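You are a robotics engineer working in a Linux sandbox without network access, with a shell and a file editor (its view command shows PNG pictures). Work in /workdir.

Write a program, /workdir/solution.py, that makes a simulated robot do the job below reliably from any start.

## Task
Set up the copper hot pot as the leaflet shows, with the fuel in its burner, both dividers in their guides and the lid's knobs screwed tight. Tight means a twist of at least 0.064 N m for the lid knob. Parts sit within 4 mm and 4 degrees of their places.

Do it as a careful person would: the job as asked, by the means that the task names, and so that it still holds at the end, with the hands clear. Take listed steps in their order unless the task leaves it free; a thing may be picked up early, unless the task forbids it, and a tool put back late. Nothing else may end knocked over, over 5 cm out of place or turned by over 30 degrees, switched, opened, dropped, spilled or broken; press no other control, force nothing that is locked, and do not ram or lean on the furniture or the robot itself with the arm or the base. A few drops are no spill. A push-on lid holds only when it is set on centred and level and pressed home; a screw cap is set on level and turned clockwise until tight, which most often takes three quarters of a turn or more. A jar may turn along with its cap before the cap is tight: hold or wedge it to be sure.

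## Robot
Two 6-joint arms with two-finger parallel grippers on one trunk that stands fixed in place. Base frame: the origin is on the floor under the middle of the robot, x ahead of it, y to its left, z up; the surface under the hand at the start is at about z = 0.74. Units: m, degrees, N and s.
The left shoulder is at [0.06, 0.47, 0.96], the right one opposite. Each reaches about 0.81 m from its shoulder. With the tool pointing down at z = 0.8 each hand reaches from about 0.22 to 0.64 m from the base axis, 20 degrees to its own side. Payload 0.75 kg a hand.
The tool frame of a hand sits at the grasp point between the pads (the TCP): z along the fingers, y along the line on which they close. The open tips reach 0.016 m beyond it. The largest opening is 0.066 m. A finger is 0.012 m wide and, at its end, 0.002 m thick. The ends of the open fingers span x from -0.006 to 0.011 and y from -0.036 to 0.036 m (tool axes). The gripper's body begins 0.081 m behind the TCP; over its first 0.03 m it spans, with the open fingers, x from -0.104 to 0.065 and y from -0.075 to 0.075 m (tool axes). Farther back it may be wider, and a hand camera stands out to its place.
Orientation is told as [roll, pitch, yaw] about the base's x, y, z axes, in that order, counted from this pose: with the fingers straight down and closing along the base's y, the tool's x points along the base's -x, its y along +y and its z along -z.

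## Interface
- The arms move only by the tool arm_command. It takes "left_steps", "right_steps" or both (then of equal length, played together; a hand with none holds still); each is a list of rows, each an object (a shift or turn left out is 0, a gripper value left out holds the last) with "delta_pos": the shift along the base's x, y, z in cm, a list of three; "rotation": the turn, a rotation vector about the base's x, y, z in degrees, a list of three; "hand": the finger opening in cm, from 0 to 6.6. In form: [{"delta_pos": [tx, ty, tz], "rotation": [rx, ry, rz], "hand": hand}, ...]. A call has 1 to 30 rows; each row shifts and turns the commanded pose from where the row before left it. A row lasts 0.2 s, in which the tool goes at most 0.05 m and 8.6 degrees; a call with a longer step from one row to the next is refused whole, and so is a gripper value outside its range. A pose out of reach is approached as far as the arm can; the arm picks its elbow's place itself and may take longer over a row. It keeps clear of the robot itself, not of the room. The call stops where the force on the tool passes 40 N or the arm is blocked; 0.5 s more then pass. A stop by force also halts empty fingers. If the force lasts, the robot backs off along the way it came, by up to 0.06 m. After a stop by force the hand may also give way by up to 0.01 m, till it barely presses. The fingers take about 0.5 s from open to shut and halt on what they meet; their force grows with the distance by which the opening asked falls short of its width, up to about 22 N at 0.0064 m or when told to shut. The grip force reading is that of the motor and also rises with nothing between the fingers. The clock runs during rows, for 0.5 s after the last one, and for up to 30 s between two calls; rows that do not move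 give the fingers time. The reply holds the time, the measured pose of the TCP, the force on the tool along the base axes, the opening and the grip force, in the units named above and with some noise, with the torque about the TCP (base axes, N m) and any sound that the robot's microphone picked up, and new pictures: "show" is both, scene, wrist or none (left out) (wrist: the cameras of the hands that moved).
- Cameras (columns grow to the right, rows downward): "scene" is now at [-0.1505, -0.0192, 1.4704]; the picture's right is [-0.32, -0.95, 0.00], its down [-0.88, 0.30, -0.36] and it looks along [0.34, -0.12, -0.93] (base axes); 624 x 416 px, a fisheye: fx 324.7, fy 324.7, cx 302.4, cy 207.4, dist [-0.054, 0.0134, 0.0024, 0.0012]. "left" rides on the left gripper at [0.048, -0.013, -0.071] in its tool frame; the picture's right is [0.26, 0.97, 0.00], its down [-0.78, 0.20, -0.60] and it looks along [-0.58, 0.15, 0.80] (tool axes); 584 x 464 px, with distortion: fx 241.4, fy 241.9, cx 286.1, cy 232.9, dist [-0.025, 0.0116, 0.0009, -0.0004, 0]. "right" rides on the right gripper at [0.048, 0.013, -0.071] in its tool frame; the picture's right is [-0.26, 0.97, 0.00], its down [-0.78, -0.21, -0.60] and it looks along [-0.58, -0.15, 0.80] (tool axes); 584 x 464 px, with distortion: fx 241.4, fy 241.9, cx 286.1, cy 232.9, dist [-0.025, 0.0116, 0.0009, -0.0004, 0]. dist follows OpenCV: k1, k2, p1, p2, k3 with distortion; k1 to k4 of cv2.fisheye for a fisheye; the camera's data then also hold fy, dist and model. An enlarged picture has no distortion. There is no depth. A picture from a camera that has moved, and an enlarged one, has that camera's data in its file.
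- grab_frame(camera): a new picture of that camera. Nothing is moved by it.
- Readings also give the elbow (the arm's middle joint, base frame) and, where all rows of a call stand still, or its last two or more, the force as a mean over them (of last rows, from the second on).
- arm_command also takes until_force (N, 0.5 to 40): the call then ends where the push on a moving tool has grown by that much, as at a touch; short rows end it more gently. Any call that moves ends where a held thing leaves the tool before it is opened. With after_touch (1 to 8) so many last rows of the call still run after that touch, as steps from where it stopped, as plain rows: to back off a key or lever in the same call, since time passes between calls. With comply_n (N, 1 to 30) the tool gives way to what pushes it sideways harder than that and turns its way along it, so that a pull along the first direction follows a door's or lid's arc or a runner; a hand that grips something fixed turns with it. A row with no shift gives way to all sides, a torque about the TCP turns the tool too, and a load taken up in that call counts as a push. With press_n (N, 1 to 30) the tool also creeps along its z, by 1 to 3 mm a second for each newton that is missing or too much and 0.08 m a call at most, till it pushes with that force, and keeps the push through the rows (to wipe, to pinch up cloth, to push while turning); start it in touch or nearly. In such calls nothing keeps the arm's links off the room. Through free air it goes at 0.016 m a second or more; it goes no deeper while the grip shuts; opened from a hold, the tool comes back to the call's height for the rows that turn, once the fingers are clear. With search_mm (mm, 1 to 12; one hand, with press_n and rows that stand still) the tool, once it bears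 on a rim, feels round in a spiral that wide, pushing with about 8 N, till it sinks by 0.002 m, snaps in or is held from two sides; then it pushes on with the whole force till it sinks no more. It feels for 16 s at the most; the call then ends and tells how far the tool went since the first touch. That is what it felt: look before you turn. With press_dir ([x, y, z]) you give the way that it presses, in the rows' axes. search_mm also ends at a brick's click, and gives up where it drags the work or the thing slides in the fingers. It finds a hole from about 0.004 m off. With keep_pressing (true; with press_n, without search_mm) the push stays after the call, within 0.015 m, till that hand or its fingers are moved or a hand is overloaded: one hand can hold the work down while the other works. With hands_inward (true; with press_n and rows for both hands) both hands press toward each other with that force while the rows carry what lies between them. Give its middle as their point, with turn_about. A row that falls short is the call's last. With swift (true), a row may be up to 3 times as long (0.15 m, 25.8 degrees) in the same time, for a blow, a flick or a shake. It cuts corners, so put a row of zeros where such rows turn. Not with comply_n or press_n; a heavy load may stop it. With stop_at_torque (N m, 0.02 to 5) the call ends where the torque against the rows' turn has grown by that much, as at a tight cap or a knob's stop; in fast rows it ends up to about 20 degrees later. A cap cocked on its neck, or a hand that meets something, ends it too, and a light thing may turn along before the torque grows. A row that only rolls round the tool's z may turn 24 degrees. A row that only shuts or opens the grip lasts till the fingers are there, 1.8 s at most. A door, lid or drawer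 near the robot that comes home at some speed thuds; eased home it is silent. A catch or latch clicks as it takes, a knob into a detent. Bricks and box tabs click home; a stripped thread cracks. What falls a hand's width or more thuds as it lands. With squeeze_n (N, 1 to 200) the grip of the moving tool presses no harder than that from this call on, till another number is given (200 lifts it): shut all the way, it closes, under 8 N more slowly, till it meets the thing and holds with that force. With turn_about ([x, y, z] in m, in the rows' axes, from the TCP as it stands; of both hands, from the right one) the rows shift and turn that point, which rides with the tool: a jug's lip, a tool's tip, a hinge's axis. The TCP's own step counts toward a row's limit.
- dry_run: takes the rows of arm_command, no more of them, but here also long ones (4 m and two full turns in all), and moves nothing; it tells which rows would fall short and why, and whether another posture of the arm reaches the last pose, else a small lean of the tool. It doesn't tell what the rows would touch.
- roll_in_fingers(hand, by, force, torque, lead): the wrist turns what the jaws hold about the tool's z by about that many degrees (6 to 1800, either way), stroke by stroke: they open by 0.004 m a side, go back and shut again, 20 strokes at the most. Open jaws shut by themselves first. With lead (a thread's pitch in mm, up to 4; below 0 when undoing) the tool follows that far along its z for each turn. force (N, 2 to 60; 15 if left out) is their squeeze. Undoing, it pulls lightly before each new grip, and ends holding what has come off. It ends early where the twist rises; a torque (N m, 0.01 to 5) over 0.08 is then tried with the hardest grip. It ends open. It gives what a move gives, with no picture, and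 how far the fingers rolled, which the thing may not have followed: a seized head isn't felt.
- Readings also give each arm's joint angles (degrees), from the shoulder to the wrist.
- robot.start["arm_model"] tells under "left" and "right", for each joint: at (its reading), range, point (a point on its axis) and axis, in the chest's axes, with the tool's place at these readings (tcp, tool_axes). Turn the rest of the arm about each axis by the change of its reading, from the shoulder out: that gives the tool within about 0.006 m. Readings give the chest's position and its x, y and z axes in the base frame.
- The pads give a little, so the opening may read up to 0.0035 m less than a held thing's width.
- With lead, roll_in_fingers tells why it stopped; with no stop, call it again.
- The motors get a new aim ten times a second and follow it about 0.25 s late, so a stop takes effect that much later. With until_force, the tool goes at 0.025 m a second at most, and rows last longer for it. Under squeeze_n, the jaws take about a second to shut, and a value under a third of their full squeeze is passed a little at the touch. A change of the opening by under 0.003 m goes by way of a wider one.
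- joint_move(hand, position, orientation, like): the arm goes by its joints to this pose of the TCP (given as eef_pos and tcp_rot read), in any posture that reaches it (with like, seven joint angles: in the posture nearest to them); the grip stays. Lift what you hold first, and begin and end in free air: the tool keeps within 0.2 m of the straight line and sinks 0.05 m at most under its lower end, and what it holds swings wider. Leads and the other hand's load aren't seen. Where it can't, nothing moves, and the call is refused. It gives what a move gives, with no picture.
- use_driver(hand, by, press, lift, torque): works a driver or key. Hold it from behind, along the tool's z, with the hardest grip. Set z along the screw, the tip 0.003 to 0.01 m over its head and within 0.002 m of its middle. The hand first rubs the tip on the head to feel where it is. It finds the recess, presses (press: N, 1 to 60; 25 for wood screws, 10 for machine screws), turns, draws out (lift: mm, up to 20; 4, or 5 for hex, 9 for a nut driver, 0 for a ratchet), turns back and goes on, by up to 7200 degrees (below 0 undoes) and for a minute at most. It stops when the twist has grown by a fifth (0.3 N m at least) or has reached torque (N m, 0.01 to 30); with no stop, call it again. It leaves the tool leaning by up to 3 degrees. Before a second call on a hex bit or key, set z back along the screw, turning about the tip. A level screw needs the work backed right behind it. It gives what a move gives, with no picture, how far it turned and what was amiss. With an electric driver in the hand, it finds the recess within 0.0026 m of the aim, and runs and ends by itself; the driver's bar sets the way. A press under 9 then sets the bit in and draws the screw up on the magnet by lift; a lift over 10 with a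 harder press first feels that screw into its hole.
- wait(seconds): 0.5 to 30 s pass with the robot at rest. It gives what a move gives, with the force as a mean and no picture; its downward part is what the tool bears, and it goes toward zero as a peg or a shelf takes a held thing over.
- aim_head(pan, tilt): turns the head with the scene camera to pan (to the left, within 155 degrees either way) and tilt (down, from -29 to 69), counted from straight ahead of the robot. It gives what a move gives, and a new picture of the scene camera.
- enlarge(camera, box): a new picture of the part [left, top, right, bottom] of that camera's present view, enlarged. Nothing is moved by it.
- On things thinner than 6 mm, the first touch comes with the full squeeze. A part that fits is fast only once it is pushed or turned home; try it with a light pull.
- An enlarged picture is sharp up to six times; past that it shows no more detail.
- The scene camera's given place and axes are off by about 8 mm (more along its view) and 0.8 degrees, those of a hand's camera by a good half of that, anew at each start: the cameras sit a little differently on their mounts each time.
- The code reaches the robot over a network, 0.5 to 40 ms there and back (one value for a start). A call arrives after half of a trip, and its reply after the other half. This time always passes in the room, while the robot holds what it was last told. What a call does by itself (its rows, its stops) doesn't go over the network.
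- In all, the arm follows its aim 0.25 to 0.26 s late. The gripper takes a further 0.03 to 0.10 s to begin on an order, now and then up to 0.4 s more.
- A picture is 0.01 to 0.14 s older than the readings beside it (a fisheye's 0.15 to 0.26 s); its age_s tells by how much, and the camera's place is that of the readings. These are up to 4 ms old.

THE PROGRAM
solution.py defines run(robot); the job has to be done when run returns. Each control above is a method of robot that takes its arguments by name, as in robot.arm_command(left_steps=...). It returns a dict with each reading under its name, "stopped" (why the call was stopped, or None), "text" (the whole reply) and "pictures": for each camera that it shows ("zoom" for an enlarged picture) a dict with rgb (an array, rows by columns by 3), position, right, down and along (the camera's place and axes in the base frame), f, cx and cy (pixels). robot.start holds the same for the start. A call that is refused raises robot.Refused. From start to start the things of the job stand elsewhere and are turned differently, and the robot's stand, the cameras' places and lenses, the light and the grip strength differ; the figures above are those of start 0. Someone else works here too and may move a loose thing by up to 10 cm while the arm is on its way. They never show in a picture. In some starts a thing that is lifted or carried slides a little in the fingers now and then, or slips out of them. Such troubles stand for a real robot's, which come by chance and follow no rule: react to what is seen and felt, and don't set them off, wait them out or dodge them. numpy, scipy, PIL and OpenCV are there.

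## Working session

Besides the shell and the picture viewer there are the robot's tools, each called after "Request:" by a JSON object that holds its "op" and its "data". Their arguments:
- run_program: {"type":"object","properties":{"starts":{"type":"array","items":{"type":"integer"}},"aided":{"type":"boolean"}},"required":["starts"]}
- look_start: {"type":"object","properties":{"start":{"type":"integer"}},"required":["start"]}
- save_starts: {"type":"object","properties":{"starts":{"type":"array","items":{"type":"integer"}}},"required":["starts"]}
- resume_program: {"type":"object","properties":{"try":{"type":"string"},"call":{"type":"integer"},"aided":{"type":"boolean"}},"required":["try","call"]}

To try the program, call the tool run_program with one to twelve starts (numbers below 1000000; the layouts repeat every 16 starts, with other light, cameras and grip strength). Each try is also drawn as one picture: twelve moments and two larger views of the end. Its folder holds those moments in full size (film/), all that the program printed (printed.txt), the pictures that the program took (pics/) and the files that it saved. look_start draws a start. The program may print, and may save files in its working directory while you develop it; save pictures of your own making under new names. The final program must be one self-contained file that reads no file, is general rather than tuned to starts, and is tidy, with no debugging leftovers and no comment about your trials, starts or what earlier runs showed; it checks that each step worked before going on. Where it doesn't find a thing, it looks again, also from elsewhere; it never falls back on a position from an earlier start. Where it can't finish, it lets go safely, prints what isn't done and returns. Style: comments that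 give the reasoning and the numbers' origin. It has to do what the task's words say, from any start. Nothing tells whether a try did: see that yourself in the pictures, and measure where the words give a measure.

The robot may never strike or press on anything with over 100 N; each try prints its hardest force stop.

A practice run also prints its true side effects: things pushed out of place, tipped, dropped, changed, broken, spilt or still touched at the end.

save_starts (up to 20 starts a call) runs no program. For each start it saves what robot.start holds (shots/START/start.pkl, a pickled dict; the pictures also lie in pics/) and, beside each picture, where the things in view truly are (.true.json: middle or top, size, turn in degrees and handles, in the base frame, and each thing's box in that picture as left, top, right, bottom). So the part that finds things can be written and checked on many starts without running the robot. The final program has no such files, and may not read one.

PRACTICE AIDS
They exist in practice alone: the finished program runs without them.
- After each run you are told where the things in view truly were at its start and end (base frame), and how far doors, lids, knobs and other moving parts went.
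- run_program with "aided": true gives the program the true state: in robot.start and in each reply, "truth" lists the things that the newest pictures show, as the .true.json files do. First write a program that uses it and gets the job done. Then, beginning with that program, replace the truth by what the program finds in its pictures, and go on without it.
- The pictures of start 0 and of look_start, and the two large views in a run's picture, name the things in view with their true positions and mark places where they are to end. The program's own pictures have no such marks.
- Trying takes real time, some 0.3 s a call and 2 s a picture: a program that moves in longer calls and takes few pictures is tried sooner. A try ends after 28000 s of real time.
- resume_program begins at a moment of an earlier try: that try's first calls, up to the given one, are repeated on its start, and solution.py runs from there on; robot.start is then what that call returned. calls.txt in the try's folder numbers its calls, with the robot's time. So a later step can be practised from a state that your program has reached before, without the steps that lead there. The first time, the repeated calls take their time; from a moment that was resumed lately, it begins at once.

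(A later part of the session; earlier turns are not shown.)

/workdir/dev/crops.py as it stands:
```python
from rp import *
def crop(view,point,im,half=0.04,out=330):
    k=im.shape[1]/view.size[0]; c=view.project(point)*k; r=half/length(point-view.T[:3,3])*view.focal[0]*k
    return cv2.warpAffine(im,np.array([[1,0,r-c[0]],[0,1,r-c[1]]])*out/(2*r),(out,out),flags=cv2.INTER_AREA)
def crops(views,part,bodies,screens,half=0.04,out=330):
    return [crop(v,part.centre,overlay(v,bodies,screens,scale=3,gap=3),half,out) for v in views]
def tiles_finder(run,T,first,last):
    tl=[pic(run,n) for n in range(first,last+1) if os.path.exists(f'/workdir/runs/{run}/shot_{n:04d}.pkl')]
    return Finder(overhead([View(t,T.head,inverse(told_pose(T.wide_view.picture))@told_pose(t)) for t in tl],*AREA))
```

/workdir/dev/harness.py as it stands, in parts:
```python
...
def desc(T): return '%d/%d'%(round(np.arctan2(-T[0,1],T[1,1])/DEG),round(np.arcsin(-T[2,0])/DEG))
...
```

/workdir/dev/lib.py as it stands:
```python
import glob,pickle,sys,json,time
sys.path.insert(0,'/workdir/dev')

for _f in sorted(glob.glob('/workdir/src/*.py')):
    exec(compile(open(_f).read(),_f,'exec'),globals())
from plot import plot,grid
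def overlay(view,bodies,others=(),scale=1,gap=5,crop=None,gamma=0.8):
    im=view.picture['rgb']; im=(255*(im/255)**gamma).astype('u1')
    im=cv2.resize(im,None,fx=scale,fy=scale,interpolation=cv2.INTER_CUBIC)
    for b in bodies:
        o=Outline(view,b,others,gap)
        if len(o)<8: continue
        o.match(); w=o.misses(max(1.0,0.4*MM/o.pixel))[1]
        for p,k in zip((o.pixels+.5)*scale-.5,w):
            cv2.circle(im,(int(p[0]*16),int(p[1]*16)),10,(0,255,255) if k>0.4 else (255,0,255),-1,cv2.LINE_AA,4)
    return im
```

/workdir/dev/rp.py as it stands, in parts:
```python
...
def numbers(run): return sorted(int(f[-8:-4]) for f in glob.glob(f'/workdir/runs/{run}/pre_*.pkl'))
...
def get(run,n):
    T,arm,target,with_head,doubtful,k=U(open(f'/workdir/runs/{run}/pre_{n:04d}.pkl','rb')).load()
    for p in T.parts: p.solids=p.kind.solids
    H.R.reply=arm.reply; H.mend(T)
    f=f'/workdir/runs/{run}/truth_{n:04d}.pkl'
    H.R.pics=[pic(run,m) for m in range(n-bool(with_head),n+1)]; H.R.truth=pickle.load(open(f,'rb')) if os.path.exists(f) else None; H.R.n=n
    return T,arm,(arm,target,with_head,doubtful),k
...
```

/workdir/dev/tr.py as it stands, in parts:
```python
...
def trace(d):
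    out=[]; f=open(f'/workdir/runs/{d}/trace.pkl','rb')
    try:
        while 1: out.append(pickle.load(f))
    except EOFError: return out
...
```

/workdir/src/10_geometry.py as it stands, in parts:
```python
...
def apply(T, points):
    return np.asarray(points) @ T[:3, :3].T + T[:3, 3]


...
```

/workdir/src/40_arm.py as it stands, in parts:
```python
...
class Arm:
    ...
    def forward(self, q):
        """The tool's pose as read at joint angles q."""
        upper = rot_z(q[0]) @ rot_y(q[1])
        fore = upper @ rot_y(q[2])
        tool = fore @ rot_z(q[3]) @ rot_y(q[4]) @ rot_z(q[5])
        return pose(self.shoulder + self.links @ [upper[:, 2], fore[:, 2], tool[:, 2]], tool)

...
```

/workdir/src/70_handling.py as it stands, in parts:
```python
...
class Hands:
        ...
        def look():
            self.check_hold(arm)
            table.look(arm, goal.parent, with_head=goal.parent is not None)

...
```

Request:
{"op": "run_program", "data": {"starts": [0,1,2,4,7,8,9,10,12,14], "aided": true}}

```text
start 0: the program ran to its end; ended at 3725 s after 1478 calls; force stops 4, the hardest at 40 N; side effects: none; picture: runs/028_start0/film.png
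truly, at the start (base frame, m): hot pot base middle [0.374, 0.026, 0.747], turned -11.0 degrees; burner cup middle [0.306, -0.128, 0.759], turned -90.0 degrees; fuel tablet middle [0.292, -0.196, 0.755], turned -70.0 degrees; flame ring middle [0.378, -0.147, 0.756], turned -2.0 degrees; pot stand middle [0.316, 0.381, 0.778], turned -1.0 degrees; copper pot middle [0.493, 0.29, 0.804], turned -90.0 degrees; broth divider middle [0.292, 0.211, 0.765], turned -90.0 degrees; broth divider middle [0.348, 0.211, 0.765], turned -90.0 degrees; copper lid middle [0.494, -0.295, 0.76], turned -90.0 degrees; chimney pipe middle [0.316, -0.282, 0.77], turned -90.0 degrees; chimney cap middle [0.33, -0.477, 0.754], turned 174.0 degrees; lid knob middle [0.536, -0.008, 0.753], turned -102.0 degrees; lid knob middle [0.633, -0.305, 0.753], turned 144.0 degrees; burner tray middle [0.426, -0.24, 0.746], turned -90.0 degrees; pot tray middle [0.421, 0.291, 0.748], turned -90.0 degrees; hot pot leaflet middle [0.721, 0.031, 0.873], turned -94.0 degrees
truly, at the end (base frame, m): hot pot base middle [0.374, 0.026, 0.747], turned -11.0 degrees; burner cup middle [0.405, -0.491, 0.754], turned -179.0 degrees; fuel tablet middle [0.292, -0.196, 0.755], turned -70.0 degrees; flame ring middle [0.378, -0.147, 0.756], turned -2.0 degrees; pot stand middle [0.316, 0.381, 0.778], turned -1.0 degrees; copper pot middle [0.493, 0.29, 0.804], turned -90.0 degrees; broth divider middle [0.292, 0.211, 0.765], turned -90.0 degrees; broth divider middle [0.348, 0.211, 0.765], turned -90.0 degrees; copper lid middle [0.494, -0.295, 0.76], turned -90.0 degrees; chimney pipe middle [0.316, -0.282, 0.77], turned -90.0 degrees; chimney cap middle [0.33, -0.477, 0.754], turned 174.0 degrees; lid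 knob middle [0.317, -0.229, 0.757], turned 143.0 degrees; lid knob middle [0.633, -0.305, 0.753], turned 144.0 degrees; burner tray middle [0.426, -0.24, 0.746], turned -90.0 degrees; pot tray middle [0.421, 0.291, 0.748], turned -90.0 degrees
knob 73 FAILED 73 moves 0 fails 5 @64; divider no drop; cup 90 up 0 moves 1 fails 3 @557; knob no drop;

start 1: the program ran to its end; ended at 214 s after 111 calls; force stops 0; side effects: none; picture: runs/028_start1/film.png
truly, at the start (base frame, m): hot pot base middle [0.484, 0.093, 0.747], turned 174.0 degrees; burner cup middle [0.301, 0.078, 0.754], turned 52.0 degrees; fuel tablet middle [0.375, -0.152, 0.755], turned -88.0 degrees; flame ring middle [0.417, -0.064, 0.756], turned 4.0 degrees; pot stand middle [0.367, 0.453, 0.778], turned -90.0 degrees; copper pot middle [0.534, 0.389, 0.804], turned -90.0 degrees; broth divider middle [0.335, 0.307, 0.765], turned -90.0 degrees; broth divider middle [0.391, 0.308, 0.765], turned -90.0 degrees; copper lid middle [0.537, -0.23, 0.76], turned -88.0 degrees; chimney pipe middle [0.359, -0.423, 0.765], turned 52.0 degrees; chimney cap middle [0.378, -0.225, 0.759], turned 180.0 degrees; lid knob middle [0.426, -0.145, 0.758], turned -171.0 degrees; lid knob middle [0.314, -0.148, 0.758], turned 34.0 degrees; burner tray middle [0.467, -0.178, 0.746], turned -88.0 degrees; pot tray middle [0.462, 0.388, 0.748], turned -90.0 degrees
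truly, at the end (base frame, m): hot pot base middle [0.484, 0.093, 0.747], turned 174.0 degrees; burner cup middle [0.301, 0.078, 0.754], turned 52.0 degrees; fuel tablet middle [0.375, -0.152, 0.755], turned -88.0 degrees; flame ring middle [0.417, -0.064, 0.756], turned 4.0 degrees; pot stand middle [0.367, 0.453, 0.778], turned -90.0 degrees; copper pot middle [0.534, 0.389, 0.804], turned -90.0 degrees; broth divider middle [0.335, 0.307, 0.765], turned -90.0 degrees; broth divider middle [0.391, 0.308, 0.765], turned -90.0 degrees; copper lid middle [0.537, -0.23, 0.76], turned -88.0 degrees; chimney pipe middle [0.359, -0.423, 0.765], turned 52.0 degrees; chimney cap middle [0.378, -0.225, 0.759], turned 180.0 degrees; lid knob middle [0.33, -0.112, 0.758], turned 168.0 degrees; lid knob middle [0.314, -0.148, 0.758], turned 34.0 degrees; burner tray middle [0.467, -0.178, 0.746], turned -88.0 degrees; pot tray middle [0.462, 0.388, 0.748], turned -90.0 degrees
knob 90 up 0 moves 1 fails 0 @65; divider no drop; cup no drop; knob no drop;

start 2: the program ran to its end; ended at 423 s after 190 calls; force stops 0; side effects: none; picture: runs/028_start2/film.png
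truly, at the start (base frame, m): hot pot base middle [0.426, 0.068, 0.747], turned -89.0 degrees; burner cup middle [0.556, 0.057, 0.754], turned -108.0 degrees; fuel tablet middle [0.372, -0.162, 0.755], turned 127.0 degrees; flame ring middle [0.438, -0.08, 0.756], turned -176.0 degrees; pot stand middle [0.313, 0.413, 0.778], turned -94.0 degrees; copper pot middle [0.478, 0.419, 0.804], turned -91.0 degrees; broth divider middle [0.27, 0.268, 0.765], turned -90.0 degrees; broth divider middle [0.326, 0.268, 0.765], turned -90.0 degrees; copper lid middle [0.494, -0.245, 0.76], turned -90.0 degrees; chimney pipe middle [0.471, -0.431, 0.765], turned -15.0 degrees; chimney cap middle [0.338, -0.249, 0.759], turned 47.0 degrees; lid knob middle [0.28, 0.151, 0.753], turned -33.0 degrees; lid knob middle [0.472, -0.359, 0.753], turned -52.0 degrees; burner tray middle [0.426, -0.19, 0.746], turned -90.0 degrees; pot tray middle [0.398, 0.348, 0.748], turned -90.0 degrees
truly, at the end (base frame, m): hot pot base middle [0.426, 0.068, 0.747], turned -89.0 degrees; burner cup middle [0.556, 0.057, 0.754], turned -108.0 degrees; fuel tablet middle [0.372, -0.162, 0.755], turned 127.0 degrees; flame ring middle [0.438, -0.08, 0.756], turned -176.0 degrees; pot stand middle [0.313, 0.413, 0.778], turned -94.0 degrees; copper pot middle [0.478, 0.419, 0.804], turned -91.0 degrees; broth divider middle [0.27, 0.268, 0.765], turned -90.0 degrees; broth divider middle [0.326, 0.268, 0.765], turned -90.0 degrees; copper lid middle [0.494, -0.245, 0.76], turned -90.0 degrees; chimney pipe middle [0.471, -0.431, 0.765], turned -15.0 degrees; chimney cap middle [0.338, -0.249, 0.759], turned 47.0 degrees; lid knob middle [0.28, 0.151, 0.753], turned -33.0 degrees; lid knob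 middle [0.417, -0.434, 0.752], turned -150.0 degrees; pot tray middle [0.398, 0.348, 0.748], turned -90.0 degrees; burner tray middle [0.426, -0.19, 0.746], turned -90.0 degrees
knob 73 FAILED 0 moves 0 fails 5 @68; divider no drop; cap no drop; knob no drop;

start 4: the program ran to its end; ended at 204 s after 104 calls; force stops 0; side effects: none; picture: runs/028_start4/film.png
truly, at the start (base frame, m): hot pot base middle [0.461, 0.069, 0.747], turned -89.0 degrees; burner cup middle [0.312, 0.013, 0.754], turned 21.0 degrees; fuel tablet middle [0.344, 0.122, 0.75], turned -180.0 degrees; flame ring middle [0.444, -0.085, 0.756], turned -90.0 degrees; pot stand middle [0.381, 0.425, 0.778], turned -90.0 degrees; copper pot middle [0.548, 0.36, 0.804], turned -90.0 degrees; broth divider middle [0.348, 0.28, 0.765], turned -90.0 degrees; broth divider middle [0.404, 0.28, 0.765], turned -90.0 degrees; copper lid middle [0.544, -0.245, 0.76], turned -90.0 degrees; chimney pipe middle [0.366, -0.232, 0.77], turned -90.0 degrees; chimney cap middle [0.562, -0.4, 0.754], turned 63.0 degrees; lid knob middle [0.481, -0.427, 0.753], turned 55.0 degrees; lid knob middle [0.582, 0.04, 0.753], turned -49.0 degrees; pot tray middle [0.476, 0.36, 0.748], turned -90.0 degrees; burner tray middle [0.476, -0.19, 0.746], turned -90.0 degrees; hot pot leaflet middle [0.772, 0.085, 0.873], turned -94.0 degrees
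truly, at the end (base frame, m): hot pot base middle [0.461, 0.069, 0.747], turned -89.0 degrees; burner cup middle [0.312, 0.013, 0.754], turned 21.0 degrees; fuel tablet middle [0.344, 0.122, 0.75], turned -180.0 degrees; flame ring middle [0.444, -0.085, 0.756], turned -90.0 degrees; pot stand middle [0.381, 0.425, 0.778], turned -90.0 degrees; copper pot middle [0.548, 0.36, 0.804], turned -90.0 degrees; broth divider middle [0.348, 0.28, 0.765], turned -90.0 degrees; broth divider middle [0.404, 0.28, 0.765], turned -90.0 degrees; copper lid middle [0.544, -0.245, 0.76], turned -90.0 degrees; chimney pipe middle [0.366, -0.232, 0.77], turned -90.0 degrees; chimney cap middle [0.562, -0.4, 0.754], turned 63.0 degrees; lid knob middle [0.514, -0.441, 0.753], turned 68.0 degrees; lid knob middle [0.582, 0.04, 0.753], turned -49.0 degrees; burner tray middle [0.476, -0.19, 0.746], turned -90.0 degrees; pot tray middle [0.476, 0.36, 0.748], turned -90.0 degrees
knob 90 up 0 moves 1 fails 0 @63; divider no drop; ring no drop; knob no drop;

start 7: the program ran to its end; ended at 327 s after 173 calls; force stops 0; side effects: none; picture: runs/028_start7/film.png
truly, at the start (base frame, m): hot pot base middle [0.52, 0.091, 0.747], turned -73.0 degrees; burner cup middle [0.342, -0.063, 0.759], turned -27.0 degrees; fuel tablet middle [0.329, -0.187, 0.755], turned 27.0 degrees; flame ring middle [0.431, -0.083, 0.756], turned -90.0 degrees; pot stand middle [0.373, 0.431, 0.778], turned -90.0 degrees; copper pot middle [0.54, 0.368, 0.804], turned -90.0 degrees; broth divider middle [0.341, 0.286, 0.765], turned -90.0 degrees; broth divider middle [0.397, 0.286, 0.765], turned -90.0 degrees; copper lid middle [0.532, -0.242, 0.76], turned -90.0 degrees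; chimney pipe middle [0.316, 0.036, 0.765], turned -113.0 degrees; chimney cap middle [0.405, -0.242, 0.759], turned 74.0 degrees; lid knob middle [0.526, -0.115, 0.758], turned 11.0 degrees; lid knob middle [0.613, -0.112, 0.758], turned -176.0 degrees; burner tray middle [0.464, -0.187, 0.746], turned -90.0 degrees; pot tray middle [0.468, 0.367, 0.748], turned -90.0 degrees
truly, at the end (base frame, m): hot pot base middle [0.52, 0.091, 0.747], turned -73.0 degrees; burner cup middle [0.342, -0.063, 0.759], turned -27.0 degrees; fuel tablet middle [0.362, -0.304, 0.755], turned 175.0 degrees; flame ring middle [0.431, -0.083, 0.756], turned -90.0 degrees; pot stand middle [0.373, 0.431, 0.778], turned -90.0 degrees; copper pot middle [0.54, 0.368, 0.804], turned -90.0 degrees; broth divider middle [0.341, 0.286, 0.765], turned -90.0 degrees; broth divider middle [0.397, 0.286, 0.765], turned -90.0 degrees; copper lid middle [0.532, -0.242, 0.76], turned -90.0 degrees; chimney pipe middle [0.316, 0.036, 0.765], turned -113.0 degrees; chimney cap middle [0.405, -0.242, 0.759], turned 74.0 degrees; lid knob middle [0.581, -0.422, 0.753], turned 130.0 degrees; lid knob middle [0.613, -0.112, 0.758], turned -176.0 degrees; burner tray middle [0.464, -0.187, 0.746], turned -90.0 degrees; pot tray middle [0.468, 0.367, 0.748], turned -90.0 degrees
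knob 73 up 0 moves 1 fails 0 @62; divider no drop; tablet 90 up 180 moves 1 fails 0 @130; knob no drop;

start 8: the program ran to its end; ended at 207 s after 105 calls; force stops 0; side effects: none; picture: runs/028_start8/film.png
truly, at the start (base frame, m): hot pot base middle [0.524, 0.089, 0.747], turned -93.0 degrees; burner cup middle [0.292, 0.085, 0.754], turned 86.0 degrees; fuel tablet middle [0.373, 0.132, 0.75], turned -51.0 degrees; flame ring middle [0.343, -0.13, 0.756], turned 47.0 degrees; pot stand middle [0.348, 0.467, 0.778], turned 67.0 degrees; copper pot middle [0.528, 0.378, 0.804], turned -88.0 degrees; broth divider middle [0.331, 0.291, 0.765], turned -88.0 degrees; broth divider middle [0.387, 0.293, 0.765], turned -88.0 degrees; copper lid middle [0.544, -0.245, 0.76], turned -90.0 degrees; chimney pipe middle [0.412, -0.239, 0.77], turned -26.0 degrees; chimney cap middle [0.331, -0.371, 0.754], turned 9.0 degrees; lid knob middle [0.527, -0.025, 0.754], turned -111.0 degrees; lid knob middle [0.578, -0.114, 0.758], turned -163.0 degrees; pot tray middle [0.456, 0.375, 0.748], turned -88.0 degrees; burner tray middle [0.476, -0.19, 0.746], turned -90.0 degrees
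truly, at the end (base frame, m): hot pot base middle [0.524, 0.089, 0.747], turned -93.0 degrees; burner cup middle [0.292, 0.085, 0.754], turned 86.0 degrees; fuel tablet middle [0.373, 0.132, 0.75], turned -51.0 degrees; flame ring middle [0.343, -0.13, 0.756], turned 47.0 degrees; pot stand middle [0.348, 0.467, 0.778], turned 67.0 degrees; copper pot middle [0.528, 0.378, 0.804], turned -88.0 degrees; broth divider middle [0.331, 0.291, 0.765], turned -88.0 degrees; broth divider middle [0.387, 0.293, 0.765], turned -88.0 degrees; copper lid middle [0.544, -0.245, 0.76], turned -90.0 degrees; chimney pipe middle [0.412, -0.239, 0.77], turned -26.0 degrees; chimney cap middle [0.331, -0.371, 0.754], turned 9.0 degrees; lid knob middle [0.527, -0.025, 0.754], turned -110.0 degrees; lid knob middle [0.432, -0.293, 0.758], turned -8.0 degrees; burner tray middle [0.476, -0.19, 0.746], turned -90.0 degrees; pot tray middle [0.456, 0.375, 0.748], turned -88.0 degrees
knob 90 up 0 moves 1 fails 0 @65; divider no drop; cup no drop; knob no drop;

start 9: the program ran to its end; ended at 832 s after 353 calls; force stops 1, the hardest at 40 N; side effects: none; picture: runs/028_start9/film.png
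truly, at the start (base frame, m): hot pot base middle [0.494, 0.074, 0.747], turned -86.0 degrees; burner cup middle [0.319, -0.008, 0.754], turned -126.0 degrees; fuel tablet middle [0.356, -0.156, 0.755], turned -90.0 degrees; flame ring middle [0.47, -0.107, 0.756], turned 2.0 degrees; pot stand middle [0.356, 0.441, 0.778], turned -141.0 degrees; copper pot middle [0.536, 0.397, 0.804], turned -92.0 degrees; broth divider middle [0.333, 0.324, 0.765], turned -92.0 degrees; broth divider middle [0.389, 0.322, 0.765], turned -92.0 degrees; copper lid middle [0.544, -0.245, 0.76], turned -90.0 degrees; chimney pipe middle [0.342, -0.243, 0.77], turned -91.0 degrees; chimney cap middle [0.478, -0.457, 0.754], turned 115.0 degrees; lid knob middle [0.431, -0.294, 0.758], turned -124.0 degrees; lid knob middle [0.412, -0.062, 0.758], turned 175.0 degrees; burner tray middle [0.476, -0.19, 0.746], turned -90.0 degrees
truly, at the end (base frame, m): hot pot base middle [0.494, 0.074, 0.747], turned -86.0 degrees; burner cup middle [0.319, -0.008, 0.754], turned -126.0 degrees; fuel tablet middle [0.356, -0.156, 0.755], turned -90.0 degrees; flame ring middle [0.47, -0.107, 0.756], turned 2.0 degrees; pot stand middle [0.356, 0.441, 0.778], turned -141.0 degrees; copper pot middle [0.536, 0.397, 0.804], turned -92.0 degrees; broth divider middle [0.333, 0.324, 0.765], turned -92.0 degrees; broth divider middle [0.389, 0.322, 0.765], turned -92.0 degrees; copper lid middle [0.544, -0.245, 0.76], turned -90.0 degrees; chimney pipe middle [0.342, -0.243, 0.77], turned -91.0 degrees; chimney cap middle [0.478, -0.457, 0.754], turned 115.0 degrees; lid knob middle [0.431, -0.294, 0.758], turned -124.0 degrees; lid knob middle [0.441, -0.185, 0.758], turned -71.0 degrees; burner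 tray middle [0.476, -0.19, 0.746], turned -90.0 degrees; pot tray middle [0.464, 0.4, 0.748], turned -92.0 degrees
knob 90 up 0 moves 1 fails 1 @66; divider no drop; cap no drop; knob no drop;

start 10: the program ran to its end; ended at 456 s after 196 calls; force stops 0; side effects: none; picture: runs/028_start10/film.png
truly, at the start (base frame, m): hot pot base middle [0.425, 0.048, 0.747], turned 94.0 degrees; burner cup middle [0.339, -0.352, 0.759], turned 174.0 degrees; fuel tablet middle [0.295, -0.174, 0.755], turned 12.0 degrees; flame ring middle [0.534, -0.153, 0.756], turned -5.0 degrees; pot stand middle [0.318, 0.41, 0.778], turned 174.0 degrees; copper pot middle [0.482, 0.317, 0.804], turned -92.0 degrees; broth divider middle [0.279, 0.244, 0.765], turned -92.0 degrees; broth divider middle [0.335, 0.242, 0.765], turned -92.0 degrees; copper lid middle [0.494, -0.295, 0.76], turned -90.0 degrees; chimney pipe middle [0.643, -0.276, 0.765], turned -123.0 degrees; chimney cap middle [0.409, -0.514, 0.754], turned -103.0 degrees; lid knob middle [0.291, 0.066, 0.753], turned 121.0 degrees; lid knob middle [0.553, 0.035, 0.753], turned 82.0 degrees; pot tray middle [0.41, 0.32, 0.748], turned -92.0 degrees; burner tray middle [0.426, -0.24, 0.746], turned -90.0 degrees; hot pot leaflet middle [0.731, 0.064, 0.873], turned -89.0 degrees
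truly, at the end (base frame, m): hot pot base middle [0.425, 0.048, 0.747], turned 94.0 degrees; burner cup middle [0.339, -0.28, 0.759], turned 173.0 degrees; fuel tablet middle [0.295, -0.174, 0.755], turned 12.0 degrees; flame ring middle [0.534, -0.153, 0.756], turned -5.0 degrees; pot stand middle [0.318, 0.41, 0.778], turned 174.0 degrees; copper pot middle [0.482, 0.317, 0.804], turned -92.0 degrees; broth divider middle [0.279, 0.244, 0.765], turned -92.0 degrees; broth divider middle [0.335, 0.242, 0.765], turned -92.0 degrees; copper lid middle [0.494, -0.295, 0.76], turned -90.0 degrees; chimney pipe middle [0.643, -0.276, 0.765], turned -123.0 degrees; chimney cap middle [0.409, -0.514, 0.754], turned -103.0 degrees; lid knob middle [0.291, 0.066, 0.753], turned 121.0 degrees; lid knob middle [0.27, -0.047, 0.752], turned 8.0 degrees; pot tray middle [0.41, 0.32, 0.748], turned -92.0 degrees; burner tray middle [0.426, -0.24, 0.746], turned -90.0 degrees
knob 76 FAILED 0 moves 0 fails 5 @67; divider no drop; ring no drop; knob no drop;

start 12: the program ran to its end; ended at 356 s after 184 calls; force stops 0; side effects: none; picture: runs/028_start12/film.png
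truly, at the start (base frame, m): hot pot base middle [0.456, 0.137, 0.747], turned -93.0 degrees; burner cup middle [0.306, -0.028, 0.759], turned -90.0 degrees; fuel tablet middle [0.309, -0.352, 0.75], turned 55.0 degrees; flame ring middle [0.273, 0.139, 0.751], turned -116.0 degrees; pot stand middle [0.315, 0.456, 0.778], turned 25.0 degrees; copper pot middle [0.483, 0.435, 0.804], turned -87.0 degrees; broth divider middle [0.288, 0.344, 0.765], turned -87.0 degrees; broth divider middle [0.344, 0.347, 0.765], turned -87.0 degrees; copper lid middle [0.494, -0.195, 0.76], turned -90.0 degrees; chimney pipe middle [0.399, -0.386, 0.765], turned 130.0 degrees; chimney cap middle [0.354, -0.179, 0.759], turned -76.0 degrees; lid knob middle [0.221, -0.14, 0.753], turned -20.0 degrees; lid knob middle [0.506, -0.069, 0.758], turned 175.0 degrees; pot tray middle [0.411, 0.431, 0.748], turned -87.0 degrees; burner tray middle [0.426, -0.14, 0.746], turned -90.0 degrees; hot pot leaflet middle [0.711, 0.13, 0.873], turned -89.0 degrees
truly, at the end (base frame, m): hot pot base middle [0.456, 0.137, 0.747], turned -93.0 degrees; burner cup middle [0.309, -0.044, 0.759], turned -68.0 degrees; fuel tablet middle [0.309, -0.352, 0.75], turned 55.0 degrees; flame ring middle [0.273, 0.139, 0.751], turned -116.0 degrees; pot stand middle [0.315, 0.456, 0.778], turned 25.0 degrees; copper pot middle [0.483, 0.435, 0.804], turned -87.0 degrees; broth divider middle [0.288, 0.344, 0.765], turned -87.0 degrees; broth divider middle [0.344, 0.347, 0.765], turned -87.0 degrees; copper lid middle [0.494, -0.195, 0.76], turned -90.0 degrees; chimney pipe middle [0.399, -0.386, 0.765], turned 130.0 degrees; chimney cap middle [0.354, -0.179, 0.759], turned -76.0 degrees; lid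 knob middle [0.221, -0.14, 0.753], turned -20.0 degrees; lid knob middle [0.299, -0.188, 0.757], turned -145.0 degrees; burner tray middle [0.426, -0.14, 0.746], turned -90.0 degrees; pot tray middle [0.411, 0.431, 0.748], turned -87.0 degrees
knob 76 up 0 moves 0 fails 0 @61; divider no drop; cup 90 up 0 moves 1 fails 1 @103; knob no drop;

start 14: the program ran to its end; ended at 248 s after 131 calls; force stops 0; side effects: none; picture: runs/028_start14/film.png
truly, at the start (base frame, m): hot pot base middle [0.476, 0.085, 0.747], turned -90.0 degrees; burner cup middle [0.391, -0.085, 0.759], turned 129.0 degrees; fuel tablet middle [0.422, -0.212, 0.755], turned 117.0 degrees; flame ring middle [0.301, 0.087, 0.751], turned -42.0 degrees; pot stand middle [0.345, 0.406, 0.778], turned -88.0 degrees; copper pot middle [0.54, 0.411, 0.805], turned 172.0 degrees; broth divider middle [0.317, 0.259, 0.765], turned -88.0 degrees; broth divider middle [0.373, 0.262, 0.765], turned -88.0 degrees; copper lid middle [0.544, -0.245, 0.76], turned -90.0 degrees; chimney pipe middle [0.343, -0.226, 0.77], turned 169.0 degrees; chimney cap middle [0.424, -0.417, 0.754], turned 54.0 degrees; lid knob middle [0.423, -0.312, 0.758], turned 108.0 degrees; lid knob middle [0.611, 0.115, 0.753], turned 117.0 degrees; burner tray middle [0.476, -0.19, 0.746], turned -90.0 degrees; pot tray middle [0.442, 0.344, 0.748], turned -88.0 degrees
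truly, at the end (base frame, m): hot pot base middle [0.476, 0.085, 0.747], turned -90.0 degrees; burner cup middle [0.391, -0.085, 0.759], turned 129.0 degrees; fuel tablet middle [0.422, -0.212, 0.755], turned 117.0 degrees; flame ring middle [0.301, 0.087, 0.751], turned -42.0 degrees; pot stand middle [0.345, 0.406, 0.778], turned -88.0 degrees; copper pot middle [0.54, 0.411, 0.805], turned 172.0 degrees; broth divider middle [0.317, 0.259, 0.765], turned -88.0 degrees; broth divider middle [0.373, 0.262, 0.765], turned -88.0 degrees; copper lid middle [0.544, -0.245, 0.76], turned -90.0 degrees; chimney pipe middle [0.343, -0.226, 0.77], turned 169.0 degrees; chimney cap middle [0.424, -0.417, 0.754], turned 54.0 degrees; lid knob middle [0.447, -0.466, 0.753], turned 150.0 degrees; lid knob middle [0.611, 0.115, 0.753], turned 117.0 degrees; burner tray middle [0.476, -0.19, 0.746], turned -90.0 degrees; pot tray middle [0.442, 0.344, 0.748], turned -88.0 degrees
knob 90 up 0 moves 2 fails 0 @62; divider no drop; ring no drop; knob no drop;
```

```bash
cd /workdir/runs; for s in 2 10 12; do echo == $s; sed -n '/LIES/,/DROP/p' 028_start$s/log.txt | grep -v "settle\|RECOVER\|STEP" | head -13 | cut -c1-170; done; echo == 0; sed -n '/LIES/,/DROP/p' 028_start0/log.txt | grep -v "settle\|RECOVER\|STEP" | head -9 | cut -c1-170;  for s in 0 9; do grep -B3 '!!' 028_start$s/log.txt | cut -c1-190; done
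```

```text
== 2
68 LIES ([0.417, -0.434, 0.752], 73)
69 SEARCH knob [409.6 -443.3 752.7]
79   whereabouts 16 [('[416.1 -430.4 751.2]', 46), ('[410.7 -424.2 749.8]', 30)] 5s
82    look hand[-0.1 -0.6 0.4] 0.2d | knob m0.10/0.54 d[0.9 -2.2 -1.6] | knob m0.10/0.54 tilt46.8
82   check knob at[417.0 -432.6 749.6] tilt46.8 lost=1 seated=0 rel[-187.6 70.9 -11.4] ([0.417, -0.434, 0.752], 73)
85    look hand[-0.4 0.2 -0.1] 0.2d | knob m0.15/0.40 d[-2.8 0.9 1.7] | knob m0.15/0.40 tilt28.6
85   check knob at[407.9 -423.3 751.5] tilt28.6 lost=1 seated=0 rel[-178.2 80.3 -9.4] ([0.417, -0.434, 0.752], 73)
87    look hand[0.4 -0.1 0.4] 0.2d
87   whereabouts 4 [] 1s
89    look hand[0.2 0.9 -0.1] 0.1d
89   whereabouts 1 [] 1s
89   whereabouts 34 [] 8s
91    look hand[-0.0 0.2 -0.1] 0.3d
== 10
67 LIES ([0.27, -0.047, 0.752], 76)
68 SEARCH knob [257.5 -49.0 753.5]
78   whereabouts 16 [('[266.7 -48.3 740.3]', 2), ('[257.8 -48.3 742.7]', 19), ('[246.5 -46.9 766.9]', 99)] 4s
81    look hand[0.1 -1.2 0.2] 0.3d | knob m0.22/0.38 d[2.5 -0.9 -4.7] | knob m0.22/0.38 tilt3.3
81   check knob at[269.1 -49.2 735.6] tilt3.3 lost=1 seated=0 rel[254.8 214.1 -24.5] ([0.27, -0.047, 0.752], 76)
84    look hand[-0.2 0.0 -0.0] 0.2d | knob m0.15/0.40 d[3.4 -0.2 -2.1] | knob m0.15/0.40 tilt13.9
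84   check knob at[261.1 -48.5 740.7] tilt13.9 lost=1 seated=0 rel[254.5 223.2 -19.0] ([0.27, -0.047, 0.752], 76)
87    look hand[-0.3 0.0 0.2] 0.2d | knob m0.10/0.41 d[2.0 -0.4 -3.2] | knob m0.10/0.41 tilt99.5
87   check knob at[248.5 -47.3 763.8] tilt99.5 lost=1 seated=0 rel[256.3 235.5 4.0] ([0.27, -0.047, 0.752], 76)
89    look hand[0.1 0.4 -1.0] 0.2d
89   whereabouts 3 [] 1s
91    look hand[-0.3 -0.2 0.8] 0.1d
91   whereabouts 2 [] 1s
== 12
61 LIES ([0.299, -0.188, 0.757], 76)
62 SEARCH knob [280.6 -180.0 760.2]
72   whereabouts 16 [('[204.4 -144.7 741.3]', 0), ('[213.2 -146.2 745.7]', 28), ('[280.1 -193.4 745.7]', 1)] 5s
76    look hand[0.5 -1.4 -0.4] 0.2d | knob m0.73/0.94 d[0.5 -0.2 -1.4] | knob m0.73/0.94 tilt0.8
76   check knob at[204.9 -144.9 740.0] tilt0.0 lost=0 seated=0 rel[56.2 273.1 -21.8] ([0.221, -0.14, 0.753], 0)
76 DROP divider 60
103 LIES ([0.432, -0.081, 0.771], 90)
104 SEARCH cup [419.2 -98.1 771.1]
114   whereabouts 16 [('[426.7 -97.4 766.8]', 91), ('[515.5 -59.6 765.1]', 46), ('[392.1 -20.1 775.0]', 90)] 7s
117    look hand[0.0 0.2 0.0] 0.2d | cup m0.60/0.60 d[-3.5 1.2 4.3] | cup m0.60/0.60 tilt90.1
117   check cup at[423.2 -96.2 771.2] tilt90.1 lost=0 seated=0 rel[-14.6 -229.6 25.1] ([0.432, -0.081, 0.771], 90)
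118   take right cup [423.2 -96.2 771.2] 122/-40 tilt90
120    look hand[0.1 0.2 -0.1] 0.1d | cup m0.68 d[-0.2 -0.3 0.0]
== 0
64 LIES ([0.317, -0.229, 0.757], 73)
65 SEARCH knob [319.5 -232.1 758.8]
75   whereabouts 16 [] 5s
77    look hand[-0.6 -1.2 0.3] 0.2d
77   whereabouts 9 [] 3s
79    look hand[0.5 0.4 -0.2] 0.2d
79   whereabouts 2 [] 1s
81    look hand[0.1 0.4 -0.2] 0.1d
81   whereabouts 3 [] 1s
246   check knob at[843.0 -571.6 752.4] tilt112.5 lost=1 seated=0 rel[-280.4 -337.8 -8.4] ([0.633, -0.305, 0.753], 0)
249    look hand[0.0 0.0 0.1] 0.0d
249   whereabouts 4 [] 1s
251    !! [] stopped in row 3 (right hand): the force on the tool passed its limit at 40 N (the readings are from after the stop); the commanded pose is now the measured one
--
300   whereabouts 2 [] 0s
304    look hand[-0.4 -0.4 -1.1] 0.2d
304   whereabouts 1 [] 1s
306    !! [] stopped in row 2 (left hand): the force on the tool passed its limit at 40 N (the readings are from after the stop); the commanded pose is now the measured one
--
369   whereabouts 6 [] 2s
371    look hand[0.9 -0.2 4.7] 0.4d
371   whereabouts 2 [] 0s
373    !! [] stopped in row 3 (right hand): the force on the tool passed its limit at 40 N (the readings are from after the stop); the commanded pose is now the measured one
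--
431   check knob at[262.3 191.0 756.6] tilt32.9 lost=1 seated=0 rel[490.3 231.9 -4.8] ([0.317, -0.229, 0.757], 73)
433    look hand[-0.5 -0.2 -0.2] 0.1d
433   whereabouts 2 [('[190.4 321.9 776.4]', 107), ('[184.1 324.9 755.2]', 107)] 1s
434    !! [] stopped in row 16 (left hand): the arm was blocked (upper arm on something outside); the commanded pose is now the measured one
--
520   whereabouts 4 [] 0s
523    look hand[0.5 0.4 0.7] 0.4d
523   whereabouts 4 [] 2s
524    !! [] stopped in row 17 (left hand): the force on the tool passed its limit at 40 N (the readings are from after the stop); the commanded pose is now the measured one
267   check knob at[249.1 -406.6 748.3] tilt87.3 lost=1 seated=0 rel[-162.0 303.0 -12.9] ([0.431, -0.294, 0.758], 0)
269    look hand[-0.4 0.1 0.7] 0.3d
269   whereabouts 4 [] 1s
271    !! [] stopped in row 1 (right hand): the force on the tool passed its limit at 40 N (the readings are from after the stop); the commanded pose is now the measured one
```

```bash
cd /workdir/dev; cat tr.py; cat > x_b.py <<'E'
from crops import *
from tr import trace
import io
ims=[]; H.R.log=io.StringIO()
for s,n in ((2,82),(10,81),(7,76),(1,79),(4,77),(14,76)):
    run='028_start%d'%s; n=min(numbers(run),key=lambda m:abs(m-n)); T,arm,a,k=get(run,n); views=T.look(*a,**k); p=a[1]
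    ims.append(np.vstack([crop(v,p.centre,(255*(v.picture['rgb']/255)**.6).astype('u1'),.032,250) for v in views]))
Image.fromarray(np.hstack(ims)).save('/tmp/a.png')
for s,ns in ((0,(251,306,373,434,524)),(9,(271,))):
    T=get('028_start%d'%s,numbers('028_start%d'%s)[20])[0]; print(T.edge[:,0].min(0),T.edge[:,0].max(0),[(f.kind.name[:7],f.at.round(2)) for f in T.furniture[1:]])
    for t in trace('028_start%d'%s):
        if t['n'] in ns:
            arm=T.arms[t['side']=='right']; print(t['n'],t['side'],[(f1(apply(arm.forward(q),TIP)),desc(arm.forward(q)),(q/DEG).round().astype(int).tolist()) for q in (t['q0'],t['q'],t['aims'][-1])],np.round(t['force']))
E
python x_b.py
```

```text
from lib import *
def trace(d):
    out=[]; f=open(f'/workdir/runs/{d}/trace.pkl','rb')
    try:
        while 1: out.append(pickle.load(f))
    except EOFError: return out
np.set_printoptions(suppress=True,linewidth=200,precision=2,floatmode='fixed',sign=' ')
if __name__=='__main__':
    for t in trace('017_start0')[:48]:
        A=t['aims']
        if len(A)==2 and np.abs(A[1]-t['aim0']).max()>0: print(t['n'],'want',(A[1]-t['aim0'])/.85/DEG,'got',(t['q']-t['q0'])/DEG,'lag',(t['q']-A[1])/DEG)
        elif len(A)>3: print(t['n'],t['side'][0],'FOLLOW dir',np.sign(A[-2]-A[-1]).astype(int),'lag',(t['q']-A[-1])/DEG)
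    for tag,q,load,rec in pickle.load(open('/workdir/runs/018_start0/band.pkl','rb'))[8:10]: print(rec[:,1]/DEG)
[ 0.23 -0.57] [ 0.94  0.63] [('leaflet', array([ 0.64,  0.03,  0.74])), ('divider', array([ 0.33,  0.21,  0.74]))]
251 right [('[746.1 -596.4 830.0]', '38/35', [-17, 81, 9, 27, 65, -64]), ('[720.2 -588.5 799.4]', '36/32', [-17, 75, 26, 28, 59, -65]), ('[286.6 -469.7 1010.6]', '0/2', [1, -14, 110, -1, 82, 1])] [-26.00   9.00   2.00]
306 left [('[628.3 159.6 820.0]', '-33/23', [-24, 65, 39, -18, 55, 14]), ('[656.4 131.6 814.5]', '-36/26', [-25, 78, 15, -18, 63, 14]), ('[276.6 481.2 1010.7]', '3/-1', [2, -14, 110, 2, 85, -1])] [-21.00   9.00   1.00]
373 right [('[529.9 91.4 866.7]', '70/45', [43, 81, 7, 31, 55, -33]), ('[517.4 71.9 837.9]', '65/40', [43, 73, 27, 32, 48, -33]), ('[280.8 -461.7 1010.6]', '3/0', [1, -14, 110, 1, 84, -1])] [-18.00 -16.00   1.00]
434 left [('[235.0 388.6 867.4]', '-96/8', [-17, -10, 137, -10, 52, 85]), ('[140.7 341.8 870.8]', '-19/3', [-59, -22, 144, 1, 55, -41]), ('[130.5 336.9 873.4]', '-16/4', [-63, -24, 144, 1, 55, -47])] [ 8.00  1.00  0.00]
524 left [('[406.2 192.2 934.6]', '-86/17', [-31, 26, 83, -18, 66, 61]), ('[442.0 597.6 965.0]', '-42/2', [20, 22, 81, -3, 78, 62]), ('[290.1 468.0 1011.1]', '1/2', [-1, -14, 110, 0, 82, -1])] [ 8.00  2.00  4.00]
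[ 0.25 -0.52] [ 0.93  0.68] [('leaflet', array([ 0.69,  0.14,  0.74])), ('divider', array([ 0.37,  0.32,  0.75]))]
271 right [('[642.1 -141.6 910.6]', '78/31', [23, 74, 6, 23, 79, -57]), ('[631.1 -145.9 900.9]', '79/29', [23, 74, 7, 23, 81, -57]), ('[464.8 -444.0 881.5]', '59/9', [1, 23, 96, 7, 54, -61])] [-24.00 -10.00  -5.00]
```

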